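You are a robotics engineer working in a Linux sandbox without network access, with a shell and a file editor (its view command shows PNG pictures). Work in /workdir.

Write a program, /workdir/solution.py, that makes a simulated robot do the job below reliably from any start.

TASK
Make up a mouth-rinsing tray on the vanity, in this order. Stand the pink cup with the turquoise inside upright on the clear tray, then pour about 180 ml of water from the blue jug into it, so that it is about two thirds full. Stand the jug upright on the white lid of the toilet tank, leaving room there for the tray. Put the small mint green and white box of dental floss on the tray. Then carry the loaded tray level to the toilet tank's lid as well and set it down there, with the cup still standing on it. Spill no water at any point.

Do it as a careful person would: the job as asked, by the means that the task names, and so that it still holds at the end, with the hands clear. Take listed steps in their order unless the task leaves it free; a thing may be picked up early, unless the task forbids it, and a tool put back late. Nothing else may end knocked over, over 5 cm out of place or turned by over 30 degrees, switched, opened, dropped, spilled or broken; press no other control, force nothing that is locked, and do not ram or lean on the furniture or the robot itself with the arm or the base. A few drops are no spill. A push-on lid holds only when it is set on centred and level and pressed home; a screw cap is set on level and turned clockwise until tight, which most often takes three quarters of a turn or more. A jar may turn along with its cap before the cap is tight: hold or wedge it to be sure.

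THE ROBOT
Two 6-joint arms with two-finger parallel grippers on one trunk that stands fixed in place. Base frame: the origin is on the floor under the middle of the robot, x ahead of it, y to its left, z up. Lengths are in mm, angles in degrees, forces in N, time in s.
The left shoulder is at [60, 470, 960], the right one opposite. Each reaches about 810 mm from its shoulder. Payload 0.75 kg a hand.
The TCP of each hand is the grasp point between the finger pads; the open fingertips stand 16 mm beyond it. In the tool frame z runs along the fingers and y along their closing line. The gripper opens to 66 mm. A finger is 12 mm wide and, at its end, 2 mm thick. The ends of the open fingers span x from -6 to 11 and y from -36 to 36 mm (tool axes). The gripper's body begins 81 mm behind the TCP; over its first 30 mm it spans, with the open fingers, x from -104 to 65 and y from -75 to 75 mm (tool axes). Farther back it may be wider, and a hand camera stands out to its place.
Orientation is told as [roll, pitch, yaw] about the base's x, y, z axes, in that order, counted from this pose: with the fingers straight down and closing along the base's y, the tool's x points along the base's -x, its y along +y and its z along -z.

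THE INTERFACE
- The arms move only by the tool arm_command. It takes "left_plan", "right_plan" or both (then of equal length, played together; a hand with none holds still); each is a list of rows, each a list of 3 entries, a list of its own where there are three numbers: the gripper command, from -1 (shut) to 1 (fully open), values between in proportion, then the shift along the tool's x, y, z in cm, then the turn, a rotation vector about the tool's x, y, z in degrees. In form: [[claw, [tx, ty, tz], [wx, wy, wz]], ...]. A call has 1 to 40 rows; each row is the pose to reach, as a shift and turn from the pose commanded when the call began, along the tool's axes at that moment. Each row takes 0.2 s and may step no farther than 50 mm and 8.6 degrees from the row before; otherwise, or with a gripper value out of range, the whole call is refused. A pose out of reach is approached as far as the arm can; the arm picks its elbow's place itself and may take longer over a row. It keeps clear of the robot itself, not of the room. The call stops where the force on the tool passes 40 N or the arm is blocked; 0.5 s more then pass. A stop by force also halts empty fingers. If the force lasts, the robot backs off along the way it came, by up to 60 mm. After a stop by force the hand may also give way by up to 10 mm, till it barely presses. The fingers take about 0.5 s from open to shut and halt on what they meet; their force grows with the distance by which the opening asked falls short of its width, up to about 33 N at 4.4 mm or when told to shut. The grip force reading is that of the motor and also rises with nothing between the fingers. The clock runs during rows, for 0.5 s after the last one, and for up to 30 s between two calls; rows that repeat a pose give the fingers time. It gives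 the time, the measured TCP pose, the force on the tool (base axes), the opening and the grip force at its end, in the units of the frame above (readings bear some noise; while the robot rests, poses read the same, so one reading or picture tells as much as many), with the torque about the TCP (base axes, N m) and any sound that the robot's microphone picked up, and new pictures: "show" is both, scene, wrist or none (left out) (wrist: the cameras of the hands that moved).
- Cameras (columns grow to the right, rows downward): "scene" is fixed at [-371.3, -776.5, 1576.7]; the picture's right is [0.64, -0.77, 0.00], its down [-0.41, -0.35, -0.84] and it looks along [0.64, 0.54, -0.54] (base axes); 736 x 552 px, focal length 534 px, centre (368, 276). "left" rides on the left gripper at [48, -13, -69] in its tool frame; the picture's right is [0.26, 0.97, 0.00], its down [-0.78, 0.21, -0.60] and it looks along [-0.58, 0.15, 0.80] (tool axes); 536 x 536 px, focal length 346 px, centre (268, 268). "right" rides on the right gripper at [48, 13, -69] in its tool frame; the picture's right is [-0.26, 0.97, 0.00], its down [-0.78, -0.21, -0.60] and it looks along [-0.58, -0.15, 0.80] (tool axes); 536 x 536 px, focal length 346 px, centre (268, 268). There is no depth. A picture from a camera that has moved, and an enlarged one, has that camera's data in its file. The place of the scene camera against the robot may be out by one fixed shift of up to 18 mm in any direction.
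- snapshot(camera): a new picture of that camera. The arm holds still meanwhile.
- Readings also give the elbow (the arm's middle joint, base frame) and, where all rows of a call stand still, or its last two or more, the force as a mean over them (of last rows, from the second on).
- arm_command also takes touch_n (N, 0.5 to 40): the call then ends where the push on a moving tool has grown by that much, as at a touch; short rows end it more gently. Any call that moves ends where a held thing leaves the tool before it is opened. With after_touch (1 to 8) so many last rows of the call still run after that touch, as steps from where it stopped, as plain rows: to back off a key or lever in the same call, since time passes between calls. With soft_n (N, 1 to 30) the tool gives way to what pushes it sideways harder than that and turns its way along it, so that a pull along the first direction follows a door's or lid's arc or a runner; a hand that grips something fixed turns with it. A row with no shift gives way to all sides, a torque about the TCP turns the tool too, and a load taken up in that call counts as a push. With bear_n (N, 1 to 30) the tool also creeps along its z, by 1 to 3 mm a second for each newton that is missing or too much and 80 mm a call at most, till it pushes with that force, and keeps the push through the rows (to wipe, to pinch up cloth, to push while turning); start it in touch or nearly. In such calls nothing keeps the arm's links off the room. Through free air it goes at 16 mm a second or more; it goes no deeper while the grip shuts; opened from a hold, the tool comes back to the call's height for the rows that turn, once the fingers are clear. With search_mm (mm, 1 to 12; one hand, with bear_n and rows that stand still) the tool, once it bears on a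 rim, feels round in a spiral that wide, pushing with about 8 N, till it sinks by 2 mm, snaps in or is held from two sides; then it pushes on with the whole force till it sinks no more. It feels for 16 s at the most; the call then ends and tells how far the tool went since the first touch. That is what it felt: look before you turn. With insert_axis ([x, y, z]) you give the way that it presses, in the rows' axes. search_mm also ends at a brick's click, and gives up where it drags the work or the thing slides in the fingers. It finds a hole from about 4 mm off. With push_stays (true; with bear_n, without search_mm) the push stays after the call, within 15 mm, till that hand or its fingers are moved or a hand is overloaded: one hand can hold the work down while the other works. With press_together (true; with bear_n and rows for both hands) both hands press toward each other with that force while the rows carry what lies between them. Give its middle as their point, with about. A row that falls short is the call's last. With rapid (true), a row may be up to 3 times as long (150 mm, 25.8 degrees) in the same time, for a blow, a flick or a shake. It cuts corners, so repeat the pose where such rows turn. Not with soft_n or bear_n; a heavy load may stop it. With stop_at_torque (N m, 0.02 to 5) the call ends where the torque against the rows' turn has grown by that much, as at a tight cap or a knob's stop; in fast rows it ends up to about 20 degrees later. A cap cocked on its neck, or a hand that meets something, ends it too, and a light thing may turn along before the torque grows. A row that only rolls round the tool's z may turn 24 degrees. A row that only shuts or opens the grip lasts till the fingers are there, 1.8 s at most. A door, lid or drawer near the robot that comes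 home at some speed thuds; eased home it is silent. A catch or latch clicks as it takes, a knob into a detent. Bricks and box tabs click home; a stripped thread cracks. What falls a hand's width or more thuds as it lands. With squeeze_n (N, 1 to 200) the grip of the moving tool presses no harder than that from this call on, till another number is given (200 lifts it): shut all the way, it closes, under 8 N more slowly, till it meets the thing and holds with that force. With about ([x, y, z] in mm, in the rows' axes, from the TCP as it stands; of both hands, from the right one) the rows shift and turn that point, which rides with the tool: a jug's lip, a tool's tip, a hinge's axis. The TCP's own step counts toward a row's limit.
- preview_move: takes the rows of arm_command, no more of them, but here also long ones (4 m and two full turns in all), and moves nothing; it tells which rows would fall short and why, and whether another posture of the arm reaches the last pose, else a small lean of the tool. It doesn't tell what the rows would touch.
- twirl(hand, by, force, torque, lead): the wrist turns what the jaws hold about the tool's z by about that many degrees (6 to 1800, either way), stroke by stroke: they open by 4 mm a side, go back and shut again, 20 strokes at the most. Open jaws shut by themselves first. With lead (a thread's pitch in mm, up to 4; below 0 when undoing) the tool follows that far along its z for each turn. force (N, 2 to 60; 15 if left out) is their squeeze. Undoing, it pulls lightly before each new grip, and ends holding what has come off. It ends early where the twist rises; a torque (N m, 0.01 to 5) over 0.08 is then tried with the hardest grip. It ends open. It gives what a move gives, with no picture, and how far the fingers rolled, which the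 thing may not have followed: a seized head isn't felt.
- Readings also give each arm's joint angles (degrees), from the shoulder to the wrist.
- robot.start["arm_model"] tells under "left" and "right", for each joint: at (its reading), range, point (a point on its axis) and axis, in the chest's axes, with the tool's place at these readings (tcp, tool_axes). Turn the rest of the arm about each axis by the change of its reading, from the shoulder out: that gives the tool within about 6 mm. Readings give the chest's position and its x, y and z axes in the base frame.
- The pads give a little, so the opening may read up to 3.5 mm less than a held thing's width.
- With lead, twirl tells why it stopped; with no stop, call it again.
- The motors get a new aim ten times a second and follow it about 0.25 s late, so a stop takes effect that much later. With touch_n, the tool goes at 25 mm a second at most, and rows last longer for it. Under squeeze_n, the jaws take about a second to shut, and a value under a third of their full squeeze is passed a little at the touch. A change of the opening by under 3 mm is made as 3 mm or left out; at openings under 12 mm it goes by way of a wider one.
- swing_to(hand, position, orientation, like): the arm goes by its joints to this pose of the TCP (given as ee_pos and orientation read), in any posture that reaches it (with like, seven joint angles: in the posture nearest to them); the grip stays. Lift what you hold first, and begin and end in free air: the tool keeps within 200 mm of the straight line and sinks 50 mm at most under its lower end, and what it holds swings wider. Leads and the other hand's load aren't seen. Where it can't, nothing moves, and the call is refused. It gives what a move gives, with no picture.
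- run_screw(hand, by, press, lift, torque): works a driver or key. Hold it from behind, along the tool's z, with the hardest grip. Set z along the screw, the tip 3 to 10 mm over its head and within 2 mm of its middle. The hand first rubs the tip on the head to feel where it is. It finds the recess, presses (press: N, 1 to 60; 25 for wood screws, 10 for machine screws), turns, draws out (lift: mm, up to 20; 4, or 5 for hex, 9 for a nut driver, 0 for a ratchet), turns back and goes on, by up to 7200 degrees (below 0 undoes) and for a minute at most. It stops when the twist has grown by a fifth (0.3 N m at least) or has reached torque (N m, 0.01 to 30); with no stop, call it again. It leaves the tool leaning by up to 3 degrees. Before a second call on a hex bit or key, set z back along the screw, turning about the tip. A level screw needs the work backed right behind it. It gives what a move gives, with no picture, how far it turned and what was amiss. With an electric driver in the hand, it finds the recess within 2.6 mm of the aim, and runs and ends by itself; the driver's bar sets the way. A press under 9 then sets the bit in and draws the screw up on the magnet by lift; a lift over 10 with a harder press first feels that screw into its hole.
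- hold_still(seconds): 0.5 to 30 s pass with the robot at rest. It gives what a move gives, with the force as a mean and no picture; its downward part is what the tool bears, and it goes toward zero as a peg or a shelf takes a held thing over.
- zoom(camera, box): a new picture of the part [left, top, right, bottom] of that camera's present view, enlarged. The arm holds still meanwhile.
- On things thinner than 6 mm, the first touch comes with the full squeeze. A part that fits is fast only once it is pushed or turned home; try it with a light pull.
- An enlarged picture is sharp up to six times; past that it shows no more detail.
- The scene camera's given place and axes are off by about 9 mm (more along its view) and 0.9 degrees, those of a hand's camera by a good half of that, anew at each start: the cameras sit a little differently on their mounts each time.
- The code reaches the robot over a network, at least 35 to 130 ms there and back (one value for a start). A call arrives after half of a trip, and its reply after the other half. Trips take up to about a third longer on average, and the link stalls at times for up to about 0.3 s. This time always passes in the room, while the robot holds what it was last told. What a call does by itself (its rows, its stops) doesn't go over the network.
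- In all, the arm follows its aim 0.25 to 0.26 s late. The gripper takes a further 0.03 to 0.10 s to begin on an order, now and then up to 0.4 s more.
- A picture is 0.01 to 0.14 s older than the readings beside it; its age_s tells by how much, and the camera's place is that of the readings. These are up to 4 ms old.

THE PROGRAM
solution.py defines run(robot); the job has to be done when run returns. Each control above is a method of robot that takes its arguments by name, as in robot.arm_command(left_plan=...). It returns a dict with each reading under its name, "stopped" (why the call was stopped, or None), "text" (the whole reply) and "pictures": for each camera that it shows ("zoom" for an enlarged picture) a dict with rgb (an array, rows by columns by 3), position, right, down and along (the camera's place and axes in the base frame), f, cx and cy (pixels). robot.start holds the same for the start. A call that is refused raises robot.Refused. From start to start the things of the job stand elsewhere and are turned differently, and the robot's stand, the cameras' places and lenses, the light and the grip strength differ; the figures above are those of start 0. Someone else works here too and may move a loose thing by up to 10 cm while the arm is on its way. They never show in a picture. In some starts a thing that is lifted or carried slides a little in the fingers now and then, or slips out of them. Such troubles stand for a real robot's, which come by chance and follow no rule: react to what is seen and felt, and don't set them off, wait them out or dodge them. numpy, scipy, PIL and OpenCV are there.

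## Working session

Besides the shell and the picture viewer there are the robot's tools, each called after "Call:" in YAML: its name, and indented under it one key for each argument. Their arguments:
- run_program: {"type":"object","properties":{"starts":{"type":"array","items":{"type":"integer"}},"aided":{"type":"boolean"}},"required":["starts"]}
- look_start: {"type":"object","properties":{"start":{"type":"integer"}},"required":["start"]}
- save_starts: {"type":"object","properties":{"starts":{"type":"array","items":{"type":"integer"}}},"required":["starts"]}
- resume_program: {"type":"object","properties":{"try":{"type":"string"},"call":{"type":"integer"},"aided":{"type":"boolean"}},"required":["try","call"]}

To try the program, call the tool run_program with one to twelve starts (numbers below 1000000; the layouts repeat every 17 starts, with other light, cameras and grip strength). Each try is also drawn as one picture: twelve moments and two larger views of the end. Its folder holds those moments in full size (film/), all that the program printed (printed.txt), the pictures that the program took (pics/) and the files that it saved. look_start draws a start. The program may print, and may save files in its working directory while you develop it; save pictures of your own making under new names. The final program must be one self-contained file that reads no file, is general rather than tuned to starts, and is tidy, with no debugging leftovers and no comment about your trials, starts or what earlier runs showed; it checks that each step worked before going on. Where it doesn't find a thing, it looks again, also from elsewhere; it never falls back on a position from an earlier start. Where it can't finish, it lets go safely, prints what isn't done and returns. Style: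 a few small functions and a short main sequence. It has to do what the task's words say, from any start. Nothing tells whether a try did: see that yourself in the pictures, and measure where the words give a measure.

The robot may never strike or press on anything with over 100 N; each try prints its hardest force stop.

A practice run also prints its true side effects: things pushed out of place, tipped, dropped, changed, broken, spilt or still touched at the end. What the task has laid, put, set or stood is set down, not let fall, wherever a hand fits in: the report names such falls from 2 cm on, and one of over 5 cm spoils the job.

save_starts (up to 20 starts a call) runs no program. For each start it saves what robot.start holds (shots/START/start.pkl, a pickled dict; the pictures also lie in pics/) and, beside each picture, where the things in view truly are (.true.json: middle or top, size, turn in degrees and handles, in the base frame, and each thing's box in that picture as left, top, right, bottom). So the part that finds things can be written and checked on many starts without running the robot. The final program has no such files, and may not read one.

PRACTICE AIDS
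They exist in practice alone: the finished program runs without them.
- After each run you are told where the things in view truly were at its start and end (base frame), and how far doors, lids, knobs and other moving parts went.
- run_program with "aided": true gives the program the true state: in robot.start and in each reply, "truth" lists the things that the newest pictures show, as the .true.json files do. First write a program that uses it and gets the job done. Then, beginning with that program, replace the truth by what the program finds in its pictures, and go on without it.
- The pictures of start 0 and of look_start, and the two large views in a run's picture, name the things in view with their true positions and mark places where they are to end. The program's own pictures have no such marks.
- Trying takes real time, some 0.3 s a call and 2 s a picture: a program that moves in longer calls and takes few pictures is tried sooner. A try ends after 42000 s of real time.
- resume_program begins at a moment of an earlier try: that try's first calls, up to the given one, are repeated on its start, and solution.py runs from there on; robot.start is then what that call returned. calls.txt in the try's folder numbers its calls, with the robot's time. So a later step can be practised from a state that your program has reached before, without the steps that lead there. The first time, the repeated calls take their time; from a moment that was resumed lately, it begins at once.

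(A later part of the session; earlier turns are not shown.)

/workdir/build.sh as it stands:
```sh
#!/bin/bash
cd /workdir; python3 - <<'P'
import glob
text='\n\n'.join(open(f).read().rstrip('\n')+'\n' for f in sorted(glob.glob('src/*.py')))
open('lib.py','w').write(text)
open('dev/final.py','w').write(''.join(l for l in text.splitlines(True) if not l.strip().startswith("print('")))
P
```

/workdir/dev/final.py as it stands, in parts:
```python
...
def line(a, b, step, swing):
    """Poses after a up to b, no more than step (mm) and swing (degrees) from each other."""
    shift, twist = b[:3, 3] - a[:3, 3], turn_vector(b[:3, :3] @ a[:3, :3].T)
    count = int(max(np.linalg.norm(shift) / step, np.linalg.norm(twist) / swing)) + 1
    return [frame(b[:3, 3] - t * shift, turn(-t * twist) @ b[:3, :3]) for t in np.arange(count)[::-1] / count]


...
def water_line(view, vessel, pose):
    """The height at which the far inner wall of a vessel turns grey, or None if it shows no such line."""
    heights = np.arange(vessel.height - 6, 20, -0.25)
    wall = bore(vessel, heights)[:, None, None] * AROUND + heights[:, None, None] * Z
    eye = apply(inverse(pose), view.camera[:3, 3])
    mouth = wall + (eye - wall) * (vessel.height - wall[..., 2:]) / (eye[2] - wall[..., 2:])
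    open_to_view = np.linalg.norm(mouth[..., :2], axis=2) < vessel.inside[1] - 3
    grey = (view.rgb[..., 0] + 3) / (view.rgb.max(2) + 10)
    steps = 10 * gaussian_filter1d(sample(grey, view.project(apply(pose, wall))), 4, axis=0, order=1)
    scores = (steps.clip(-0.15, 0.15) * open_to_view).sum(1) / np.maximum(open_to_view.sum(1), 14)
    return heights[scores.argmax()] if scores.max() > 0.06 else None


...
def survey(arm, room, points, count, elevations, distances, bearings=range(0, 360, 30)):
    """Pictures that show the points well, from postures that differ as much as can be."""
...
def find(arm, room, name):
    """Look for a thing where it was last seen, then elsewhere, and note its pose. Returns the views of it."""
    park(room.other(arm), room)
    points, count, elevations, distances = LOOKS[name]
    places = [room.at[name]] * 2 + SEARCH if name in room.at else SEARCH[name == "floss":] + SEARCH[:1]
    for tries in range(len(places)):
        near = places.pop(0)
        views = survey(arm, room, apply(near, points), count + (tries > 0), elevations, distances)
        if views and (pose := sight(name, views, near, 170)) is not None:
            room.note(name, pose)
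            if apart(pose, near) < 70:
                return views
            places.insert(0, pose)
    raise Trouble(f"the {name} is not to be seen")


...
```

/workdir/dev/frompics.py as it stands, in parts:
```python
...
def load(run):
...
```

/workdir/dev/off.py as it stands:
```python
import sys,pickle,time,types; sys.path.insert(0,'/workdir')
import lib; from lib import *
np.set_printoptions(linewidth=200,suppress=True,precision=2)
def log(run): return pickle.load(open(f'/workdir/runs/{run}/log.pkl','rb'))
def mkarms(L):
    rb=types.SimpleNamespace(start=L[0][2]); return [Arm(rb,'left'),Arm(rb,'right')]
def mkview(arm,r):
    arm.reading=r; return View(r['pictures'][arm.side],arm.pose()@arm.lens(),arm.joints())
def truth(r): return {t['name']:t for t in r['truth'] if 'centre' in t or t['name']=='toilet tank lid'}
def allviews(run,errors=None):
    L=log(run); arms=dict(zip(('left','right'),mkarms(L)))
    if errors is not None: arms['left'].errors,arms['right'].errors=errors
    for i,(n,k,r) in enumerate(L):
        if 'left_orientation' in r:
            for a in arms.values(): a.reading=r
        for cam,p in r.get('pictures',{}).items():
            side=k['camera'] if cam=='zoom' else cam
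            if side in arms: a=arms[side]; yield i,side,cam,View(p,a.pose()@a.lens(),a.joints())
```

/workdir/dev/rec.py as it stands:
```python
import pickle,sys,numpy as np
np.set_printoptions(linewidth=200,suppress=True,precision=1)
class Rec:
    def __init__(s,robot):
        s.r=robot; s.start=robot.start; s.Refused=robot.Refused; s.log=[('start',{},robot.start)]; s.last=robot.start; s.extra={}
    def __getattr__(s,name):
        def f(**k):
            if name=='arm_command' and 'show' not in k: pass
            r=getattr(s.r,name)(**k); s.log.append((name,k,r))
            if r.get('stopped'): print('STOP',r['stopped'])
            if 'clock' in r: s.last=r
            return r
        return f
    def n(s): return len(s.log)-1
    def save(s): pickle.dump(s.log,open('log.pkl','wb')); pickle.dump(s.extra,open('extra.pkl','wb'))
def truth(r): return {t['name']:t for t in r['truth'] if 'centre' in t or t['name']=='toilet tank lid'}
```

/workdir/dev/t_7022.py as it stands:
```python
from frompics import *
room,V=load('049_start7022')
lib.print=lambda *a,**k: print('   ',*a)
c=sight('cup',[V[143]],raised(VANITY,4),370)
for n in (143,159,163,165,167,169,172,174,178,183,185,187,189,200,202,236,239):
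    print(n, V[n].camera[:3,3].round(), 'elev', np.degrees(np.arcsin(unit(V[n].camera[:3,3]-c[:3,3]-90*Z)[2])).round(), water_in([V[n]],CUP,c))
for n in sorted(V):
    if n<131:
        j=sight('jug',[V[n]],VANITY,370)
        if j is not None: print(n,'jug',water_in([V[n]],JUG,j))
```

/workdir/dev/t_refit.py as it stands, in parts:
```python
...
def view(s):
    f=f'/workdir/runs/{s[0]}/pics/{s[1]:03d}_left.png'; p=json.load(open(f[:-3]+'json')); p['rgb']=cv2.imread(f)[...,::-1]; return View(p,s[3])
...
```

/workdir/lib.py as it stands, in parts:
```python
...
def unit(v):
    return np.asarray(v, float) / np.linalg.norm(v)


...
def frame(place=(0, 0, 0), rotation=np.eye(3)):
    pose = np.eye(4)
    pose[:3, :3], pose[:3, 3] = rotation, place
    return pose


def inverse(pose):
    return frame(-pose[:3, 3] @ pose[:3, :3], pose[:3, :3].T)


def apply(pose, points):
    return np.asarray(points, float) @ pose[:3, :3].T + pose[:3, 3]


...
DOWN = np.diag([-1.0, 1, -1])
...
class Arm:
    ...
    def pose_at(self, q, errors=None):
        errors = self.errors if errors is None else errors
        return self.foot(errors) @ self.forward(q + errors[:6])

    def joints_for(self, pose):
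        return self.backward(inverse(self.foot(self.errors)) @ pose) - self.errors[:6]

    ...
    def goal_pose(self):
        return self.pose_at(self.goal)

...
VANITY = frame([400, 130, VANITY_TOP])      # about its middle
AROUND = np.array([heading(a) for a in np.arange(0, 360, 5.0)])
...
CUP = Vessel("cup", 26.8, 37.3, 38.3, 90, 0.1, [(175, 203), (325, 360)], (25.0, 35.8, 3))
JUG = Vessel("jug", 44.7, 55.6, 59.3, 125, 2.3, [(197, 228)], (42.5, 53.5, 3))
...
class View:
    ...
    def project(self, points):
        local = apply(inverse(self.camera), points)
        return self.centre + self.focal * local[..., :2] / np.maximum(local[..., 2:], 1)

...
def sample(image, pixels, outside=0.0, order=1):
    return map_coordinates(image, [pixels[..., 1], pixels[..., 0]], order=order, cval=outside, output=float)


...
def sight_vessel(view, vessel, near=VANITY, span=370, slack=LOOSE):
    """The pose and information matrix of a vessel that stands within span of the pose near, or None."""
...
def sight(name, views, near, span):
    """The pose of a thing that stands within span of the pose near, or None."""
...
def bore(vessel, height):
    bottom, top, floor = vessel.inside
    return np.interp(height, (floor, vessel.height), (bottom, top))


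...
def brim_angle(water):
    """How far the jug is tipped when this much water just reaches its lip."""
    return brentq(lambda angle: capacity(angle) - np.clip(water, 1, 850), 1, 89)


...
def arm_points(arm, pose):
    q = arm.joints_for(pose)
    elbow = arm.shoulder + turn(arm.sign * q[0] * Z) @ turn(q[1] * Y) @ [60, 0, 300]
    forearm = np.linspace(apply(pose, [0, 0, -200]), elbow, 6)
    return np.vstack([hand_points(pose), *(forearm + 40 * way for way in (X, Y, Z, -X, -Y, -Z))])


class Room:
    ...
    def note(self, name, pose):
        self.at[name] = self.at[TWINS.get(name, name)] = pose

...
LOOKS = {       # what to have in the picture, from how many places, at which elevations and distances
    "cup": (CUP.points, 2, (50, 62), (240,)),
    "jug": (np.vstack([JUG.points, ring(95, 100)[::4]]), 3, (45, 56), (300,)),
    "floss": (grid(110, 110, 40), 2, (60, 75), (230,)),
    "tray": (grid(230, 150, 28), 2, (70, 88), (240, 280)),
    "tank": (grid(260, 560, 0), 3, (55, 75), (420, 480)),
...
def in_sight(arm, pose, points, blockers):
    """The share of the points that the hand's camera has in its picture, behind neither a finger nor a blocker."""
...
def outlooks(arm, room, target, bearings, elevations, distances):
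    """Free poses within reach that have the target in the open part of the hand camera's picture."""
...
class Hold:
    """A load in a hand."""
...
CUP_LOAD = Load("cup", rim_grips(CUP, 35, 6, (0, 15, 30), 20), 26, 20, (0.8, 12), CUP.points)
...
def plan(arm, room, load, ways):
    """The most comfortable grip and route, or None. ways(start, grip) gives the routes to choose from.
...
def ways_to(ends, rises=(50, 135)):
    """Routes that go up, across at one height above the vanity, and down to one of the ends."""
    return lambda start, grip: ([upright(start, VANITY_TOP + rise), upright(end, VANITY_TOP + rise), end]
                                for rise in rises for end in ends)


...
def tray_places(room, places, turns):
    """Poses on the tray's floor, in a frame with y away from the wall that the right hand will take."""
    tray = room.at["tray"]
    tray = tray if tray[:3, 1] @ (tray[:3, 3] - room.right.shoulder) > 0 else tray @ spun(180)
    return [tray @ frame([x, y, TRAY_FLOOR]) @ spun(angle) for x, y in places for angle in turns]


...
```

View /workdir/pics/m.png

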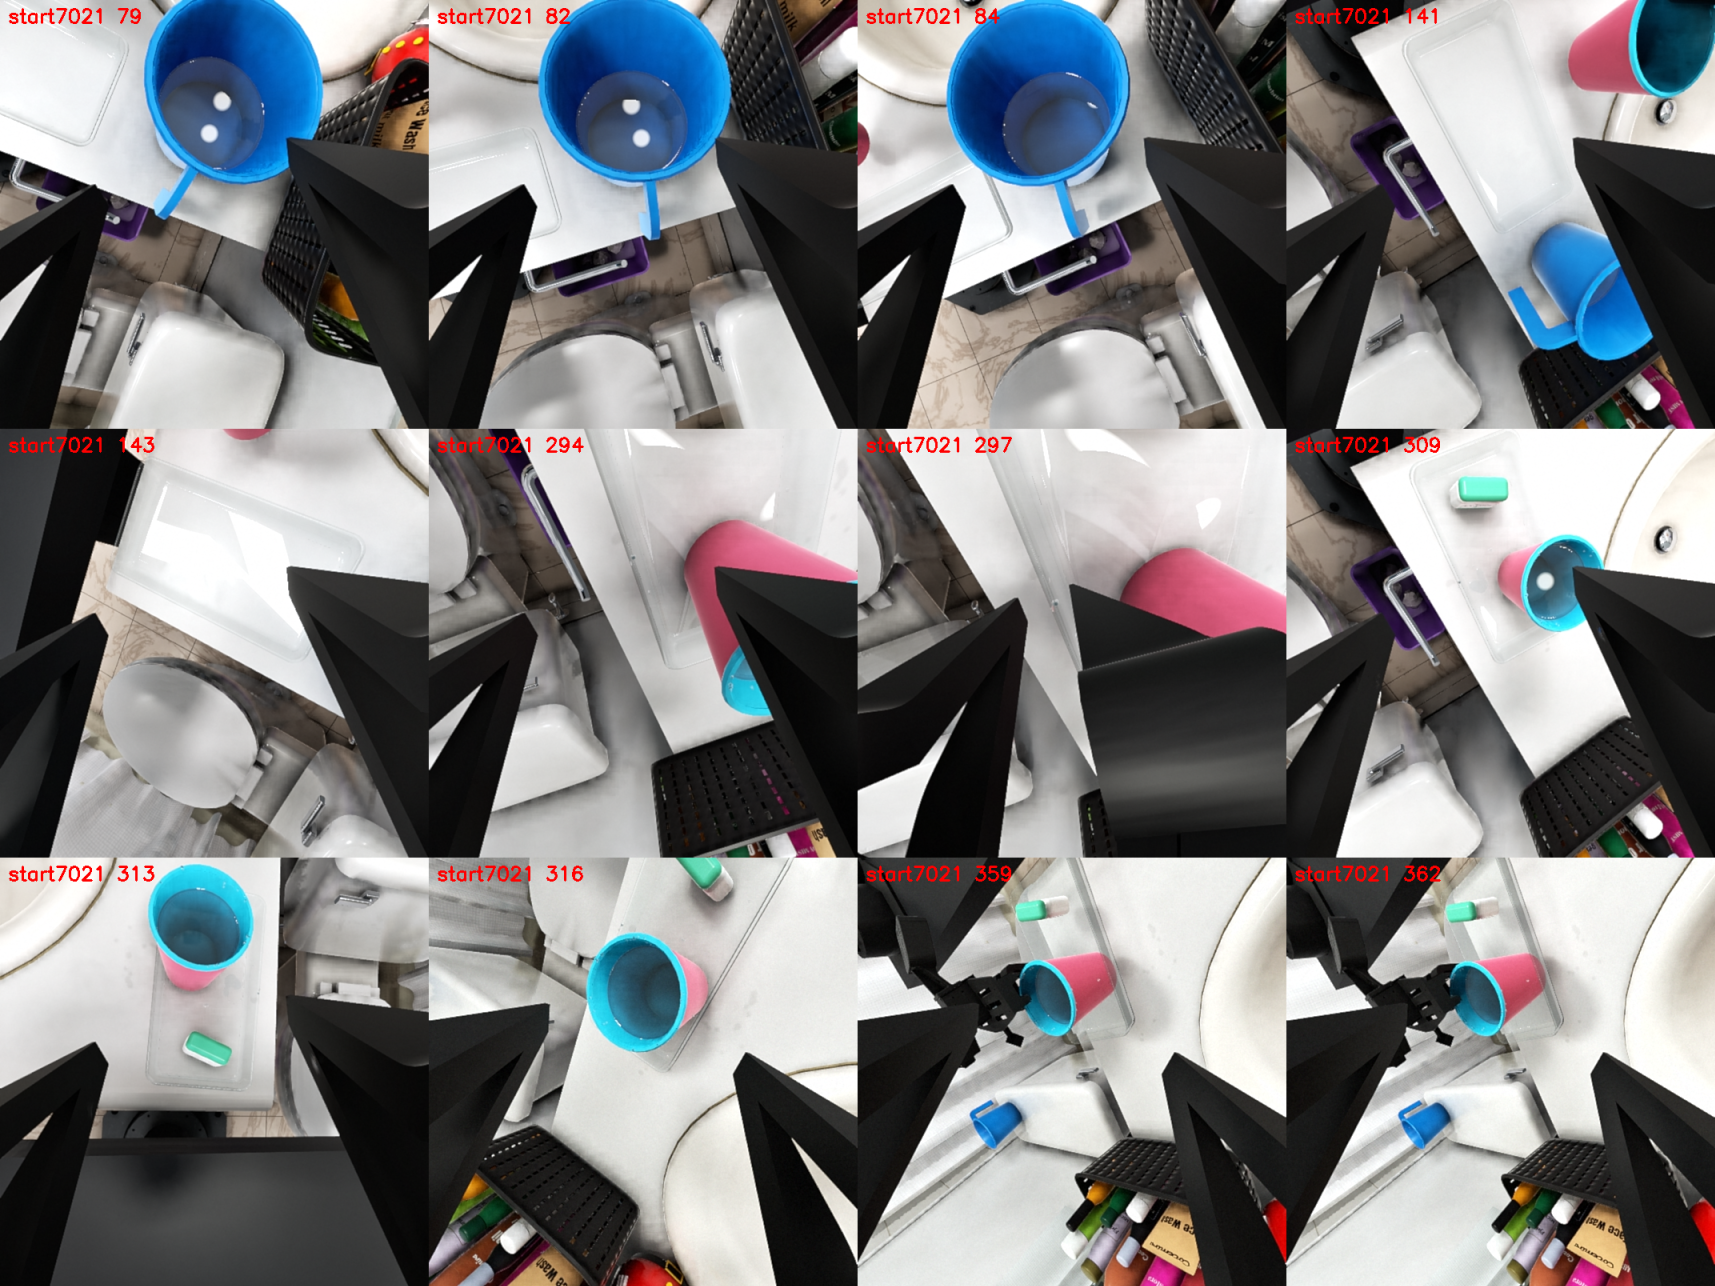

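```bash
cd /workdir/dev; nproc; ls ../runs | grep start70 | tr '\n' ' '; ls ../shots | tr '\n' ' '; cat > mk_levelset.py <<'E'
from frompics import *
import io,contextlib,os
def profile(view, vessel, pose):
    heights = np.arange(vessel.height - 6, 20, -0.25)
    wall = bore(vessel, heights)[:, None, None] * AROUND + heights[:, None, None] * Z
    eye = apply(inverse(pose), view.camera[:3, 3])
    mouth = wall + (eye - wall) * (vessel.height - wall[..., 2:]) / (eye[2] - wall[..., 2:])
    open_to_view = np.linalg.norm(mouth[..., :2], axis=2) < vessel.inside[1] - 3
    grey = (view.rgb[..., 0] + 3) / (view.rgb.max(2) + 10)
    g=sample(grey, view.project(apply(pose, wall)))
    return heights,g.astype(np.float16),open_to_view,np.degrees(np.arcsin(unit(eye-vessel.height*Z)[2]))
def one(run):
    with contextlib.redirect_stdout(io.StringIO()): room,V=load(run)
    out=[]; N=sorted(V)
    for vessel,rng in ((CUP,N[24:]),(JUG,N[24:42])):
        for n in rng:
            v=V[n]
            for near,span in ((frame([350,0,784]) if vessel is CUP else frame([510,0,780]),110),(frame([660,-460,724]),90))[:1+(vessel is CUP and n in N[-4:])]:
                f=sight_vessel(v,vessel,near,span)
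                if f: out.append((run,n,vessel.name,*profile(v,vessel,f[0]))); break
    return out
if __name__=='__main__':
    from multiprocessing import Pool
    runs=[r for r in sorted(os.listdir('/workdir/runs')) if 'start70' in r and len(r.split('start')[1])==4 and os.path.exists('/workdir/shots/'+r.split('start')[1]) and len(os.listdir(f'/workdir/runs/{r}/pics'))>120]
    print(len(runs),flush=True)
    D=[x for r in Pool(2).imap(one,runs) for x in r]; pickle.dump(D,open('/tmp/levels.pkl','wb')); print(len(D))
E
time OMP_NUM_THREADS=1 timeout 570 python3 mk_levelset.py
```

```text
2
038_start7001 038_start7002 038_start7003 038_start7004 039_start7005 039_start7006 039_start7007 039_start7008 039_start7009 039_start7010 042_start7005 042_start7006 043_start7011 043_start7012 043_start7016 043_start7019 045_start7013 045_start7014 045_start7015 045_start7017 045_start7018 045_start7020 047_start7023 047_start7029 047_start7031 047_start7035 049_start7021 049_start7022 049_start7024 049_start7025 049_start7026 049_start7027 0 1 10 1002 11 12 13 14 15 16 17 18 19 2 20 2019 21 22 3 3036 36 4 4053 5 5070 53 6 6087 7 70 7001 7002 7003 7004 7005 7006 7007 7008 7009 7010 7011 7012 7013 7014 7015 7016 7017 7018 7019 7020 7021 7022 7023 7024 7025 7026 7027 7029 7031 7035 8 87 9 32
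1512
real	3m27.155s
user	6m37.446s
sys	0m3.243s
```

```bash
cd /workdir/dev; cat > t_levelrule.py <<'E'
from off import *
from collections import defaultdict
D=pickle.load(open('/tmp/levels.pkl','rb'))
def scores(g,o):
    steps = 10 * gaussian_filter1d(g.astype(float), 4, axis=0, order=1)
    return (steps.clip(-0.15, 0.15) * o).sum(1) / np.maximum(o.sum(1), 14)
def old(h,s): return h[s.argmax()] if s.max()>0.06 else None
def top(h,s,frac=0.6):
    clear=s>max(0.06,frac*s.max())
    if not clear.any(): return None
    return h[np.where(h>h[clear].max()-5,s,0).argmax()]
G=defaultdict(list)
for run,n,name,h,g,o,e in D: G[run,name].append((n,h,scores(g,o),e))
tot=0
for (run,name),L in G.items():
    vals=[old(h,s) for n,h,s,e in L]; ok=[v for v in vals if v]
    if not ok: print(run,name,'none'); continue
    med=np.median(ok)
    for (n,h,s,e),a in zip(L,vals):
        b=top(h,s); c=top(h,s,0); tot+=a is not None
        if a!=b or a!=c or (a and abs(a-med)>3):
            print(run,name,n,'elev %.0f'%e,'median',med,'old',a,'top',b,'top0',c,'max %.3f'%s.max(),'at median %.3f'%s[abs(h-med)<2.5].max())
print(tot)
E
python3 t_levelrule.py
```

```text
038_start7001 cup 168 elev 36 median 70.25 old 40.0 top 40.0 top0 40.0 max 0.060 at median -0.004
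038_start7001 cup 255 elev 39 median 70.25 old 47.25 top 47.25 top0 47.25 max 0.079 at median 0.011
038_start7002 cup 119 elev 40 median 71.5 old 32.0 top 32.0 top0 32.0 max 0.068 at median -0.002
038_start7002 cup 294 elev 83 median 71.5 old 67.75 top 67.75 top0 67.75 max 0.081 at median 0.071
038_start7004 cup 127 elev 39 median 68.25 old 51.75 top 51.75 top0 51.75 max 0.074 at median 0.011
038_start7004 cup 234 elev 9 median 68.25 old 78.25 top 78.25 top0 78.25 max 0.065 at median 0.000
038_start7004 cup 267 elev 37 median 68.25 old 55.25 top 55.25 top0 55.25 max 0.085 at median 0.033
039_start7005 cup 262 elev 50 median 69.5 old 29.75 top 29.75 top0 29.75 max 0.070 at median 0.004
039_start7006 cup 132 elev 31 median 69.5 old 49.5 top 49.5 top0 49.5 max 0.086 at median 0.002
039_start7010 cup 217 elev 39 median 72.0 old 46.5 top 46.5 top0 46.5 max 0.088 at median 0.007
042_start7005 cup 167 elev 43 median 73.75 old 61.25 top 61.25 top0 61.25 max 0.148 at median 0.014
042_start7005 cup 172 elev 44 median 73.75 old 63.0 top 63.0 top0 63.0 max 0.127 at median 0.004
042_start7005 cup 174 elev 44 median 73.75 old 62.75 top 62.75 top0 62.75 max 0.132 at median 0.004
042_start7005 cup 176 elev 44 median 73.75 old 63.0 top 63.0 top0 63.0 max 0.146 at median 0.012
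042_start7005 cup 178 elev 44 median 73.75 old 62.5 top 62.5 top0 62.5 max 0.149 at median 0.008
042_start7005 cup 180 elev 44 median 73.75 old 62.5 top 62.5 top0 62.5 max 0.150 at median 0.025
042_start7005 cup 182 elev 44 median 73.75 old 62.5 top 62.5 top0 62.5 max 0.149 at median 0.025
042_start7006 cup 241 elev 36 median 73.75 old 50.75 top 50.75 top0 50.75 max 0.094 at median 0.000
042_start7006 cup 244 elev 40 median 73.75 old 52.5 top 52.5 top0 52.5 max 0.067 at median 0.018
043_start7012 cup 118 elev 48 median 71.5 old 51.25 top 51.25 top0 51.25 max 0.062 at median 0.007
043_start7012 cup 149 elev 48 median 71.5 old 48.5 top 48.5 top0 48.5 max 0.062 at median -0.002
043_start7016 cup 306 elev 43 median 74.25 old 55.5 top 55.5 top0 55.5 max 0.060 at median 0.030
045_start7014 cup 456 elev 15 median 69.25 old 72.75 top 72.75 top0 72.75 max 0.117 at median 0.076
045_start7015 cup 262 elev 40 median 69.75 old 50.0 top 50.0 top0 50.0 max 0.081 at median 0.015
045_start7020 cup 307 elev 35 median 72.5 old 42.75 top 42.75 top0 42.75 max 0.081 at median 0.000
047_start7023 cup 136 elev 39 median 73.75 old 36.0 top 36.0 top0 36.0 max 0.083 at median -0.003
047_start7031 cup 154 elev 48 median 72.375 old 52.5 top 52.5 top0 52.5 max 0.064 at median 0.001
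047_start7031 cup 219 elev 39 median 72.375 old 46.25 top 46.25 top0 46.25 max 0.087 at median 0.006
049_start7021 cup 189 elev 38 median 71.75 old 44.5 top 44.5 top0 44.5 max 0.075 at median 0.011
049_start7021 jug 163 elev 36 median 59.25 old 50.0 top 50.0 top0 50.0 max 0.063 at median 0.004
049_start7022 cup 159 elev 44 median 78.25 old 52.75 top 52.75 top0 52.75 max 0.147 at median 0.010
049_start7022 cup 163 elev 44 median 78.25 old 52.5 top 52.5 top0 52.5 max 0.148 at median 0.007
049_start7022 cup 165 elev 44 median 78.25 old 52.5 top 52.5 top0 52.5 max 0.148 at median 0.009
049_start7022 cup 167 elev 44 median 78.25 old 52.5 top 52.5 top0 52.5 max 0.150 at median 0.010
049_start7022 cup 169 elev 45 median 78.25 old 53.75 top 53.75 top0 53.75 max 0.150 at median 0.002
049_start7022 cup 172 elev 43 median 78.25 old 54.25 top 54.25 top0 54.25 max 0.150 at median 0.020
049_start7022 cup 174 elev 44 median 78.25 old 53.5 top 53.5 top0 53.5 max 0.150 at median 0.019
049_start7022 cup 178 elev 44 median 78.25 old 46.5 top 74.5 top0 74.5 max 0.111 at median 0.067
049_start7022 cup 183 elev 53 median 78.25 old 74.25 top 74.25 top0 74.25 max 0.119 at median 0.066
049_start7022 cup 185 elev 53 median 78.25 old 74.25 top 74.25 top0 74.25 max 0.112 at median 0.061
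049_start7022 cup 187 elev 52 median 78.25 old 75.0 top 75.0 top0 75.0 max 0.133 at median 0.116
049_start7022 cup 189 elev 52 median 78.25 old 74.75 top 74.75 top0 74.75 max 0.124 at median 0.091
049_start7022 cup 191 elev 52 median 78.25 old 73.25 top 73.25 top0 73.25 max 0.084 at median 0.065
049_start7022 cup 193 elev 52 median 78.25 old 73.0 top 73.0 top0 73.0 max 0.082 at median 0.054
049_start7024 jug 139 elev 47 median 59.0 old 54.25 top 54.25 top0 54.25 max 0.130 at median 0.070
049_start7025 cup 225 elev 40 median 70.75 old 50.0 top 50.0 top0 50.0 max 0.081 at median 0.014
049_start7026 cup 223 elev 39 median 71.5 old 47.5 top 47.5 top0 47.5 max 0.088 at median 0.005
049_start7026 jug 126 elev 32 median 58.75 old 55.5 top 55.5 top0 55.5 max 0.101 at median 0.087
824
```

```bash
cd /workdir/dev; cat wrap.py | head -40; cat > t_7021b.py <<'E'
from frompics import *
print([ (w,round(brim_angle(w),1)) for w in (352,247,228,172,157)])
room,V=load('049_start7021')
N=sorted(V); vs=[V[n] for n in N[2:14]]
for name in ('cup','jug','floss'):
    p=sight(name,vs+[V[63],V[66]],VANITY,370); room.note(name,p)
room.note('tank',sight('tank',[V[45],V[47],V[51]],room.at['tank'],170))
room.note('tray',sight('tray',[V[54],V[58]],frame([335,-10,780]),170))
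L,R=room.left,room.right
R.goal=R.joints_for(frame([300,-430,1080],DOWN))
ends=tray_places(room,[(35,7)],range(0,360,20))
grip,route=plan(L,room,CUP_LOAD,ways_to(ends))
print('planned',(route[0]@grip)[:3].round(2),'\nseen',L.pose_at(V[73].joints)[:3].round(2))
start=room.at.pop('cup'); L.hold=Hold(CUP_LOAD,grip,start,{'cup':frame()}); L.goal=L.joints_for(route[1]@grip)
pts=apply(room.at['tray'],LOOKS['tray'][0])
for el,di in (((70,88),(240,280)),((55,73),(290,330)),((55,73),(240,280)),((55,),(240,280)),((60,78),(240,280)),((70,88),(320,))):
    P=list(outlooks(R,room,pts.mean(0),range(0,360,30),el,di)); b=arm_points(L,L.goal_pose())
    print(el,di,len(P),np.sort([in_sight(R,p,pts,b) for p in P])[::-1][:8])
E
python3 t_7021b.py
```

```text
import sys,os,glob,pickle,time,traceback,builtins
sys.path[:0]=['/workdir','/workdir/dev']
import importlib.util,shutil
from rec import *
NAMES={'cup':'rinsing cup','jug':'bath jug','tray':'clear tray','floss':'dental floss box','tank':'toilet tank lid'}
def main(robot,hook=None,limit=1):
    fails=[0]
    shutil.copy('/workdir/lib.py','lib.py'); sys.path.insert(0,os.getcwd())
    import lib
    rb=Rec(robot); out=open('notes.txt','w',buffering=1); t0=time.time()
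    def say(*a,**k): builtins.print(f"[{rb.n()} {rb.last['clock']:.0f}s]",*a,file=out)
    lib.print=say
    start=int(os.getcwd().split('start')[-1].split('_')[0])
    def true_pose(name):
        for n,k,r in rb.log[::-1][:8]:
            for t in r.get('truth',[]):
                if t['name']==NAMES[name] and ('centre' in t or name=='tank'):
                    c=np.array([*t['centre'][:2],t['foot_top_z'][0]]) if 'centre' in t else np.array(t['top'])
                    if name=='jug': c=c-21*lib.heading(t['yaw'])
                    return c,t['yaw'],t.get('tilt')
    note=lib.Room.note
    def noted(room,name,pose):
        note(room,name,pose); t=true_pose(name)
        say('note',name,pose[:3,3],round(lib.bearing(pose[:,0])),'' if t is None else f"err {pose[:3,3]-t[0]} yaw {lib.wrapped(lib.bearing(pose[:,0])-t[1]+90*(name=='tank')*-1,360 if name=='jug' else 180):.0f} tilt {t[2]}")
    lib.Room.note=noted
    attempt=lib.attempt; rooms=[]
    def tried(robot_,action,*a):
        room=a[-1]
        if len(a)==1:
            for x in(room.left,room.right): x.robot=None
            pickle.dump(room,open(f"/workdir/dev/state/ck_{start}_{rb.last['clock']:.1f}.pkl",'wb'))
            for x in(room.left,room.right): x.robot=rb
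        rb.extra['errors']=[room.left.errors,room.right.errors]
        say('STEP',action.__name__,f'real {time.time()-t0:.0f}s')
        ok=attempt(robot_,action,*a)
        fails[0]+=not ok
        if fails[0]>=limit: raise SystemError('dev limit')
        return ok
    lib.attempt=tried
    if robot.start['clock']>0:
[(352, 52.8), (247, 59.5), (228, 60.8), (172, 64.9), (157, 66.1)]
misfit 2.027348851231181
planned [[ -0.34   0.93   0.11 275.87]
 [  0.94   0.34   0.04  77.8 ]
 [  0.     0.12  -0.99 864.  ]] 
seen [[ -0.86  -0.5   -0.06 329.56]
 [ -0.51   0.86   0.1   61.  ]
 [  0.     0.11  -0.99 893.89]]
(70, 88) (240, 280) 11 [0.82 0.82 0.8  0.76 0.76 0.76 0.76 0.73]
(55, 73) (290, 330) 88 [1.   1.   1.   0.98 0.96 0.94 0.94 0.94]
(55, 73) (240, 280) 45 [0.94 0.9  0.9  0.88 0.86 0.86 0.86 0.86]
(55,) (240, 280) 43 [0.94 0.9  0.9  0.88 0.86 0.86 0.86 0.86]
(60, 78) (240, 280) 36 [0.92 0.9  0.88 0.86 0.84 0.84 0.84 0.84]
(70, 88) (320,) 13 [0.9  0.9  0.9  0.86 0.84 0.84 0.84 0.82]
```

```bash
cd /workdir/dev; sed -i 's/^start=room.at.pop/grip=inverse(room.at["cup"])@backed(L.pose_at(V[73].joints),-30)\nstart=room.at.pop/' t_7021b.py; python3 t_7021b.py; sed -n '40,80p' wrap.py; cat drv.py | head -30; cat rec.py
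```

```text
[(352, 52.8), (247, 59.5), (228, 60.8), (172, 64.9), (157, 66.1)]
misfit 2.027348851231181
planned [[ -0.34   0.93   0.11 275.87]
 [  0.94   0.34   0.04  77.8 ]
 [  0.     0.12  -0.99 864.  ]] 
seen [[ -0.86  -0.5   -0.06 329.56]
 [ -0.51   0.86   0.1   61.  ]
 [  0.     0.11  -0.99 893.89]]
(70, 88) (240, 280) 0 []
(55, 73) (290, 330) 105 [1.   1.   1.   1.   0.98 0.96 0.94 0.94]
(55, 73) (240, 280) 55 [0.94 0.92 0.92 0.9  0.9  0.88 0.88 0.88]
(55,) (240, 280) 55 [0.94 0.92 0.92 0.9  0.9  0.88 0.88 0.88]
(60, 78) (240, 280) 40 [0.92 0.92 0.88 0.88 0.86 0.86 0.86 0.84]
(70, 88) (320,) 10 [0.96 0.88 0.86 0.82 0.82 0.82 0.82 0.8 ]
    if robot.start['clock']>0:
        room=pickle.load(open(min(glob.glob(f"/workdir/dev/state/ck_{start}_*.pkl"),key=lambda f:abs(float(f.split('_')[-1][:-4])-robot.start['clock'])),'rb'))
        for x in(room.left,room.right): x.robot=rb
        R=lib.Room; lib.Room=lambda r:(setattr(lib,'Room',R),room)[1]
    if hook: hook(lib,rb,say)
    try: lib.run(rb)
    except Exception: say(traceback.format_exc()); raise
    finally:
        rb.save(); out.close(); L=open('notes.txt').read().splitlines(); print('\n'.join(l for l in L if 'Trouble' in l or 'one' in l.split(']')[-1][:9]))
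import sys,os,pickle,time
sys.path[:0]=['/workdir','/workdir/dev']
from lib import *
from rec import *
def start_no(): return int(os.getcwd().split('start')[-1].split('_')[0])
def calibrated(rb):
    room=Room(rb); left,right=arms=[room.left,room.right]
    T=alltruth(start_no()%17)
    for n in('cup','jug','tray','floss'): room.at[n]=T[n]
    f=f'/workdir/dev/state/err{start_no()}.pkl'
    if os.path.exists(f):
        left.errors,right.errors=pickle.load(open(f,'rb'))
    else:
        pts=np.vstack([apply(T[k.name],np.vstack(k.parts)[::9]) for k in(CUP,JUG)])
        views={}
        for a,o in((left,right),(right,left)):
            park(o,room); views[a.side]=survey(a,room,pts)
        print('misfit',calibrate(arms,views))
        pickle.dump([a.errors for a in arms],open(f,'wb'))
    rb.extra['errors']=[a.errors for a in arms]
    return left,right,room
def alltruth(i):
    L=pickle.load(open('/workdir/dev/layouts.pkl','rb'))[i]; T={}
    for n,(x,y,yaw) in L.items():
        T[n]=frame([x,y,720 if n=='tank' else 780],turn(yaw*Z))
    T['jug']=T['jug']@frame([-21,0,0])
    return T
def tpose(t):
    c=np.array([*t['centre'][:2],t['foot_top_z'][0]])
    if t['name']=='bath jug': c=c-21*heading(t['yaw'])
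import pickle,sys,numpy as np
np.set_printoptions(linewidth=200,suppress=True,precision=1)
class Rec:
    def __init__(s,robot):
        s.r=robot; s.start=robot.start; s.Refused=robot.Refused; s.log=[('start',{},robot.start)]; s.last=robot.start; s.extra={}
    def __getattr__(s,name):
        def f(**k):
            if name=='arm_command' and 'show' not in k: pass
            r=getattr(s.r,name)(**k); s.log.append((name,k,r))
            if r.get('stopped'): print('STOP',r['stopped'])
            if 'clock' in r: s.last=r
            return r
        return f
    def n(s): return len(s.log)-1
    def save(s): pickle.dump(s.log,open('log.pkl','wb')); pickle.dump(s.extra,open('extra.pkl','wb'))
def truth(r): return {t['name']:t for t in r['truth'] if 'centre' in t or t['name']=='toilet tank lid'}
```

```bash
cd /workdir; python3 - <<'E'
def sub(f,a,b):
    t=open(f).read(); assert t.count(a)==1,(f,a); open(f,'w').write(t.replace(a,b))
sub('src/c_sight.py','''    """The height at which the far inner wall of a vessel turns grey, or None if it shows no such line."""
''','''    """The height at which the far inner wall of a vessel turns grey, or None if it shows no such line.

    Of several clear lines the highest counts: reflections in the water show below it.
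    """
''')
sub('src/c_sight.py','''    return heights[scores.argmax()] if scores.max() > 0.06 else None
''','''    clear = heights[scores > max(0.06, 0.5 * scores.max())]
    return heights[scores[heights > clear[0] - 5].argmax()] if len(clear) else None
''')
sub('src/e_plan.py','''        views = survey(arm, room, apply(near, points), count + (tries > 0), elevations, distances)
''','''        sought = apply(near, points)
        views = (survey(arm, room, sought, count + (tries > 0), elevations, distances)
                 or survey(arm, room, sought, count + 1, np.subtract(elevations, 15), np.add(distances, 50)))
''')
E
./build.sh; diff solution.py dev/final.py; cp dev/final.py solution.py; cp dev/final.py dev/final_051.py; cp -r src dev/old/src_051; awk 'length>120' solution.py; python3 -m pyflakes solution.py 2>&1 | head; grep -n "print(" solution.py; cd dev; python3 t_7022.py | grep -v level | head -20
```

```text
python3.13: No module named pyflakes
1495:        print(f"Trouble: {trouble}")
1509:    print(f"Not done: {'; '.join(lacks)}." if lacks else f"Done, with {room.water['cup']:.0f} ml in the cup.")
misfit 2.880904921144643
143 [ 389.  200. 1085.] elev 44.0 None
159 [ 391.  198. 1085.] elev 45.0 123.8123102146623
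163 [ 391.  199. 1084.] elev 45.0 123.04956384823207
165 [ 391.  199. 1085.] elev 45.0 123.04956384823207
167 [ 391.  198. 1085.] elev 45.0 123.04956384823207
169 [ 392.  198. 1085.] elev 45.0 126.87852396581923
172 [ 392.  197. 1085.] elev 45.0 128.42078910016718
174 [ 392.  197. 1085.] elev 45.0 126.10968324414202
178 [ 392.  197. 1085.] elev 45.0 105.19609006178146
183 [ 437.  153. 1115.] elev 53.0 195.26088022583167
185 [ 437.  153. 1115.] elev 53.0 195.26088022583167
187 [ 437.  153. 1115.] elev 53.0 197.96820799820705
189 [ 437.  153. 1115.] elev 53.0 197.06411079906084
200 [ 437.  152. 1114.] elev 53.0 212.66009960931734
202 [ 417.  122. 1138.] elev 61.0 211.72931377404103
236 [ 274. -103. 1071.] elev 57.0 214.52671569335584
239 [ 241.   30. 1072.] elev 57.0 215.46254898319043
1 jug 348.1692842436742
6 jug 349.9375393063857Traceback (most recent call last):
  File "<stdin>", line 3, in <module>
  File "<stdin>", line 2, in sub
AssertionError: ('src/c_sight.py', '    """The height at which the far inner wall of a vessel turns grey, or None if it shows no such line."""\n')
```

Call:
run_program:
  starts: [7021,7022]

```text
start 7021: the program ran to its end; ended at 826 s after 289 calls; force stops 0; side effects: none; picture: runs/051_start7021/film.png
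truly, at the start (base frame, mm): rinsing cup middle [307.0, 90.0, 825.0], turned 170.0 degrees; clear tray top [330.0, -20.0, 783.0], turned 0.0 degrees; bath jug middle [512.0, -25.0, 843.0], turned -99.0 degrees; toilet tank lid top [676.0, -493.0, 720.0], turned -90.0 degrees; dental floss box middle [232.0, 314.0, 798.0], turned 46.0 degrees; clear tray middle [330.0, -20.0, 794.0], turned 0.0 degrees; floss box lid middle [232.0, 314.0, 822.0], turned to -0.0 degrees (shut 0.0, open 140.0); argan oil bottle cap middle [666.0, -108.0, 941.0], turned -90.0 degrees; nail remover bottle cap middle [656.0, -19.0, 906.0], turned -90.0 degrees; aloe gel bottle cap middle [702.0, -119.0, 967.0], turned -90.0 degrees; tea tree oil bottle cap middle [670.0, -64.0, 924.0], turned -90.0 degrees; serum bottle cap middle [687.0, -22.0, 947.0], turned -90.0 degrees; face wash tube middle [663.0, 42.0, 869.0], turned -98.0 degrees; argan oil bottle middle [666.0, -108.0, 872.0], turned -90.0 degrees; body mist can cap middle [726.0, 55.0, 1011.0], turned -110.0 degrees; body mist can button middle [726.0, 55.0, 1011.0], slid to -0.0 (shut 0.0, open 3.0)
truly, at the end (base frame, mm): rinsing cup middle [652.0, -478.0, 769.0], turned 114.0 degrees; clear tray top [650.0, -443.0, 723.0], turned -90.0 degrees; bath jug middle [631.0, -659.0, 782.0], turned -152.0 degrees; toilet tank lid top [676.0, -493.0, 720.0], turned -90.0 degrees; dental floss box middle [648.0, -383.0, 742.0], turned -21.0 degrees; clear tray middle [650.0, -443.0, 734.0], turned -90.0 degrees
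truly, parts that move: floss box lid turns from 0 (shut) to 140 (open) degrees: -0 at the start, -0 to -0 on the way, -0 at the end; body mist can button slides from 0 (shut) to 3 (open) mm: -0 at the start, -0 to -0 on the way, -0 at the end; soap dispenser pump slides from 0 (shut) to 14 (open) mm: -0 at the start, -0 to -0 on the way, -0 at the end; basin cold tap turns from 0 (shut) to 80 (open) degrees: 0 at the start, 0 to 0 on the way, 0 at the end; basin stopper slides from 0 (shut) to 10 (open) mm: 0 at the start, 0 to 0 on the way, 0 at the end; flush lever turns from 0 (shut) to 35 (open) degrees: -0 at the start, -0 to -0 on the way, -0 at the end; right tip-out tray turns from 0 (shut) to 42 (open) degrees: -0 at the start, -0 to -0 on the way, -0 at the end; left tip-out tray turns from 0 (shut) to 42 (open) degrees: -0 at the start, -0 to -0 on the way, -0 at the end
Trouble: the tray is not to be seen
Done, with 178 ml in the cup.

start 7022: the program ran to its end; ended at 710 s after 259 calls; force stops 0; side effects: none; picture: runs/051_start7022/film.png
truly, at the start (base frame, mm): rinsing cup middle [313.0, 99.0, 825.0], turned -13.0 degrees; clear tray top [330.0, -20.0, 783.0], turned 0.0 degrees; bath jug middle [500.0, -20.0, 843.0], turned 180.0 degrees; toilet tank lid top [676.0, -493.0, 720.0], turned -90.0 degrees; dental floss box middle [252.0, 318.0, 798.0], turned 123.0 degrees; clear tray middle [330.0, -20.0, 794.0], turned 0.0 degrees; floss box lid middle [252.0, 318.0, 822.0], turned to -0.0 degrees (shut 0.0, open 140.0); argan oil bottle cap middle [666.0, -108.0, 941.0], turned -90.0 degrees; aloe gel bottle cap middle [702.0, -119.0, 967.0], turned -90.0 degrees; tea tree oil bottle cap middle [670.0, -64.0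, 924.0], turned -90.0 degrees; argan oil bottle middle [666.0, -108.0, 872.0], turned -90.0 degrees; nail remover bottle cap middle [656.0, -19.0, 906.0], turned -90.0 degrees; serum bottle cap middle [687.0, -21.0, 947.0], turned -90.0 degrees; micellar water bottle cap middle [735.0, -94.0, 975.0], turned -90.0 degrees; aloe gel bottle middle [702.0, -119.0, 880.0], turned -90.0 degrees; tea tree oil bottle middle [670.0, -64.0, 856.0], turned -90.0 degrees
truly, at the end (base frame, mm): rinsing cup middle [656.0, -481.0, 769.0], turned -81.0 degrees; clear tray top [653.0, -445.0, 723.0], turned -90.0 degrees; bath jug middle [647.0, -637.0, 782.0], turned 111.0 degrees; toilet tank lid top [676.0, -493.0, 720.0], turned -90.0 degrees; dental floss box middle [650.0, -383.0, 742.0], turned 0.0 degrees; clear tray middle [653.0, -445.0, 734.0], turned -90.0 degrees; toothbrush middle [264.0, 637.0, 874.0], turned -166.0 degrees; deodorant stick cap middle [293.0, 692.0, 939.0], turned -40.0 degrees; mouthwash bottle cap middle [475.0, 645.0, 957.0], turned -70.0 degrees; lotion bottle middle [343.0, 654.0, 877.0], turned 125.0 degrees; deodorant stick cap middle [329.0, 717.0, 945.0], turned -28.0 degrees; eye wash bottle middle [405.0, 636.0, 875.0], turned -90.0 degrees; cream tube middle [443.0, 637.0, 878.0], turned -80.0 degrees; body spray cap middle [528.0, 666.0, 1000.0], turned -94.0 degrees; deodorant stick middle [293.0, 692.0, 868.0], turned -40.0 degrees; mouthwash bottle middle [475.0, 645.0, 873.0], turned -70.0 degrees
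truly, parts that move: floss box lid turns from 0 (shut) to 140 (open) degrees: -0 at the start, -0 to -0 on the way, -0 at the end; body mist can button slides from 0 (shut) to 3 (open) mm: -0 at the start, -0 to -0 on the way, -0 at the end; basin cold tap turns from 0 (shut) to 80 (open) degrees: 0 at the start, 0 to 0 on the way, 0 at the end; soap dispenser pump slides from 0 (shut) to 14 (open) mm: -0 at the start, -0 to -0 on the way, -0 at the end; pop-up drain rod slides from 0 (shut) to 30 (open) mm: -0 at the start, -0 to -0 on the way, -0 at the end; basin hot tap turns from 0 (shut) to 80 (open) degrees: 0 at the start, 0 to 0 on the way, 0 at the end; basin stopper slides from 0 (shut) to 10 (open) mm: 0 at the start, 0 to 0 on the way, 0 at the end; flush lever turns from 0 (shut) to 35 (open) degrees: -0 at the start, -0 to -0 on the way, -0 at the end
Done, with 189 ml in the cup.
```

```bash
cd /workdir; cmp solution.py dev/final_047.py && echo "still 047"; grep -ln "def water_line" src/*; python3 - <<'E'
def sub(f,a,b):
    t=open(f).read(); assert t.count(a)==1,(f,a); open(f,'w').write(t.replace(a,b))
sub('src/d_find.py','''    """The height at which the far inner wall of a vessel turns grey, or None if it shows no such line."""
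''','''    """The height at which the far inner wall of a vessel turns grey, or None if it shows no such line.

    Of several clear lines the highest counts: reflections in the water show below it.
    """
''')
sub('src/d_find.py','''    return heights[scores.argmax()] if scores.max() > 0.06 else None
''','''    clear = heights[scores > max(0.06, 0.5 * scores.max())]
    return heights[scores[heights > clear[0] - 5].argmax()] if len(clear) else None
''')
sub('src/e_plan.py','''        views = survey(arm, room, apply(near, points), count + (tries > 0), elevations, distances)
''','''        sought = apply(near, points)
        views = (survey(arm, room, sought, count + (tries > 0), elevations, distances)
                 or survey(arm, room, sought, count + 1, np.subtract(elevations, 15), np.add(distances, 50)))
''')
E
./build.sh; diff solution.py dev/final.py; awk 'length>120' dev/final.py; cd dev; python3 t_7022.py | grep -v level | head -18; sed -i 's/frac=0.6/frac=0.5/' t_levelrule.py; python3 t_levelrule.py | awk '$9!=$11'
```

```text
still 047
src/d_find.py
715c715,718
<     """The height at which the far inner wall of a vessel turns grey, or None if it shows no such line."""
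---
>     """The height at which the far inner wall of a vessel turns grey, or None if it shows no such line.
> 
>     Of several clear lines the highest counts: reflections in the water show below it.
>     """
724c727,728
<     return heights[scores.argmax()] if scores.max() > 0.06 else None
---
>     clear = heights[scores > max(0.06, 0.5 * scores.max())]
>     return heights[scores[heights > clear[0] - 5].argmax()] if len(clear) else None
915c919,921
<         views = survey(arm, room, apply(near, points), count + (tries > 0), elevations, distances)
---
>         sought = apply(near, points)
>         views = (survey(arm, room, sought, count + (tries > 0), elevations, distances)
>                  or survey(arm, room, sought, count + 1, np.subtract(elevations, 15), np.add(distances, 50)))
misfit 2.880904921144643
143 [ 389.  200. 1085.] elev 44.0 None
159 [ 391.  198. 1085.] elev 45.0 123.8123102146623
163 [ 391.  199. 1084.] elev 45.0 123.04956384823207
165 [ 391.  199. 1085.] elev 45.0 123.04956384823207
167 [ 391.  198. 1085.] elev 45.0 123.04956384823207
169 [ 392.  198. 1085.] elev 45.0 126.87852396581923
172 [ 392.  197. 1085.] elev 45.0 128.42078910016718
174 [ 392.  197. 1085.] elev 45.0 126.10968324414202
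178 [ 392.  197. 1085.] elev 45.0 196.16166871511453
183 [ 437.  153. 1115.] elev 53.0 195.26088022583167
185 [ 437.  153. 1115.] elev 53.0 195.26088022583167
187 [ 437.  153. 1115.] elev 53.0 197.96820799820705
189 [ 437.  153. 1115.] elev 53.0 197.06411079906084
200 [ 437.  152. 1114.] elev 53.0 212.66009960931734
202 [ 417.  122. 1138.] elev 61.0 211.72931377404103
236 [ 274. -103. 1071.] elev 57.0 214.52671569335584
239 [ 241.   30. 1072.] elev 57.0 215.46254898319043
049_start7022 cup 178 elev 44 median 78.25 old 46.5 top 74.5 top0 74.5 max 0.111 at median 0.067
```

```bash
cd /workdir/dev; for s in audit2 audit; do timeout 200 python3 $s.py 051_start7021 051_start7022; done
```

```text
051_start7021
 cup [367.6 -14.5] towards -46
  203 cup shift [-0.  0.] tilt 1 lip err [-3.2 -0.5  9.2] gap 25.1 plan gap 21.2 share 0.93 hb -90.0
  205 cup shift [0.  0.1] tilt 1 lip err [-1.8 -0.2  9.6] gap 23.3 plan gap 21.2 share 0.92 hb -90.0
  208 cup shift [ 0.  -0.1] tilt 24 lip err [11.3  4.7 10.5] gap 7.7 plan gap 12.4 share 0.90 hb 
  210 cup shift [ 0.1 -0.1] tilt 40 lip err [ 2.5 -1.4  0. ] gap 5.1 plan gap 6.9 share 0.94 hb 
  212 cup shift [ 0.  -0.3] tilt 46 lip err [ 2.1  0.2 -2.1] gap 3.9 plan gap 6.8 share 0.96 hb 
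  214 cup shift [ 0.1 -0.2] tilt 46 lip err [ 1.9 -0.3 -2.9] gap 3.4 plan gap 6.8 share 0.95 hb 
  221 cup shift [ 0.1 -0.2] tilt 0 lip err [-1.8 -4.3 12.8] gap 24.2 plan gap 21.3 share 0.91 hb -90.0
051_start7022
 cup [361.9 -12.5] towards 135
  144 cup shift [-0.  0.] tilt 1 lip err [-2.4  0.7  5.4] gap 23.2 plan gap 21.2 share 0.99 hb -176.0
  146 cup shift [ 0.1 -0.3] tilt 1 lip err [-0.5  0.3  6.3] gap 20.5 plan gap 21.2 share 0.97 hb -176.0
  148 cup shift [ 0.1 -0. ] tilt 28 lip err [ 3.6  0.6 11.3] gap 13.3 plan gap 10.0 share 0.99 hb 
  150 cup shift [-0.   0.2] tilt 40 lip err [-0.2 -2.3  4.3] gap 10.1 plan gap 6.8 share 0.98 hb 
  152 cup shift [-0.   0.1] tilt 47 lip err [-1.6 -0.6 -2.9] gap 5.6 plan gap 6.8 share 0.94 hb 
  154 cup shift [ 0.  -0.1] tilt 47 lip err [-2.7  1.4 -4.8] gap 4.7 plan gap 6.8 share 0.92 hb 
  164 cup shift [ 0.1 -0.4] tilt 4 lip err [-11.7   1.7  13.4] gap 28.3 plan gap 20.6 share 0.98 hb -180.0
  168 cup shift [ 0.  -0.1] tilt 4 lip err [-11.8  -0.2  10.8] gap 29.8 plan gap 20.5 share 0.99 hb 178.0
  170 cup shift [ 0.2 -0.2] tilt 4 lip err [-11.1   0.3  10.6] gap 29.6 plan gap 20.5 share 0.99 hb -180.0
  173 cup shift [-0.1  0.2] tilt 36 lip err [ 3.1 -0.8 12.7] gap 13.0 plan gap 6.9 share 0.93 hb 
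  175 cup shift [-0.2  0.5] tilt 43 lip err [ 5.1 -6.8  7.8] gap 9.2 plan gap 6.8 share 0.97 hb 
  177 cup shift [0.  0.2] tilt 55 lip err [-3.3  0.2 -4.6] gap 4.4 plan gap 6.8 share 0.96 hb 
  179 cup shift [0.1 0.1] tilt 55 lip err [-2.9  0.4 -4.4] gap 4.4 plan gap 6.8 share 0.94 hb 
  183 cup shift [ 0.2 -0.4] tilt 1 lip err [-6.7  0.3 11.4] gap 28.8 plan gap 21.2 share 1.00 hb 172.0
051_start7021 | end ml [181.1 181.9 180.2   0. ]
051_start7022 | [144, 146, 148, 150, 152, 154, 164, 168, 170, 173, 175, 177, 179, 183] cup [361.9 -12.5] shift [0.1 0.4] ml 189.00153372638223 | end ml [192.6 193.5 191.7 192.6]
```

```bash
cd /workdir && python3 -m py_compile dev/final.py && cp dev/final.py solution.py && cp dev/final.py dev/final_053.py && rm -r dev/final_051.py dev/old/src_051 && cp -r src dev/old/src_053 && grep -c "sought\|clear\[0\]" solution.py
```

```text
4
```

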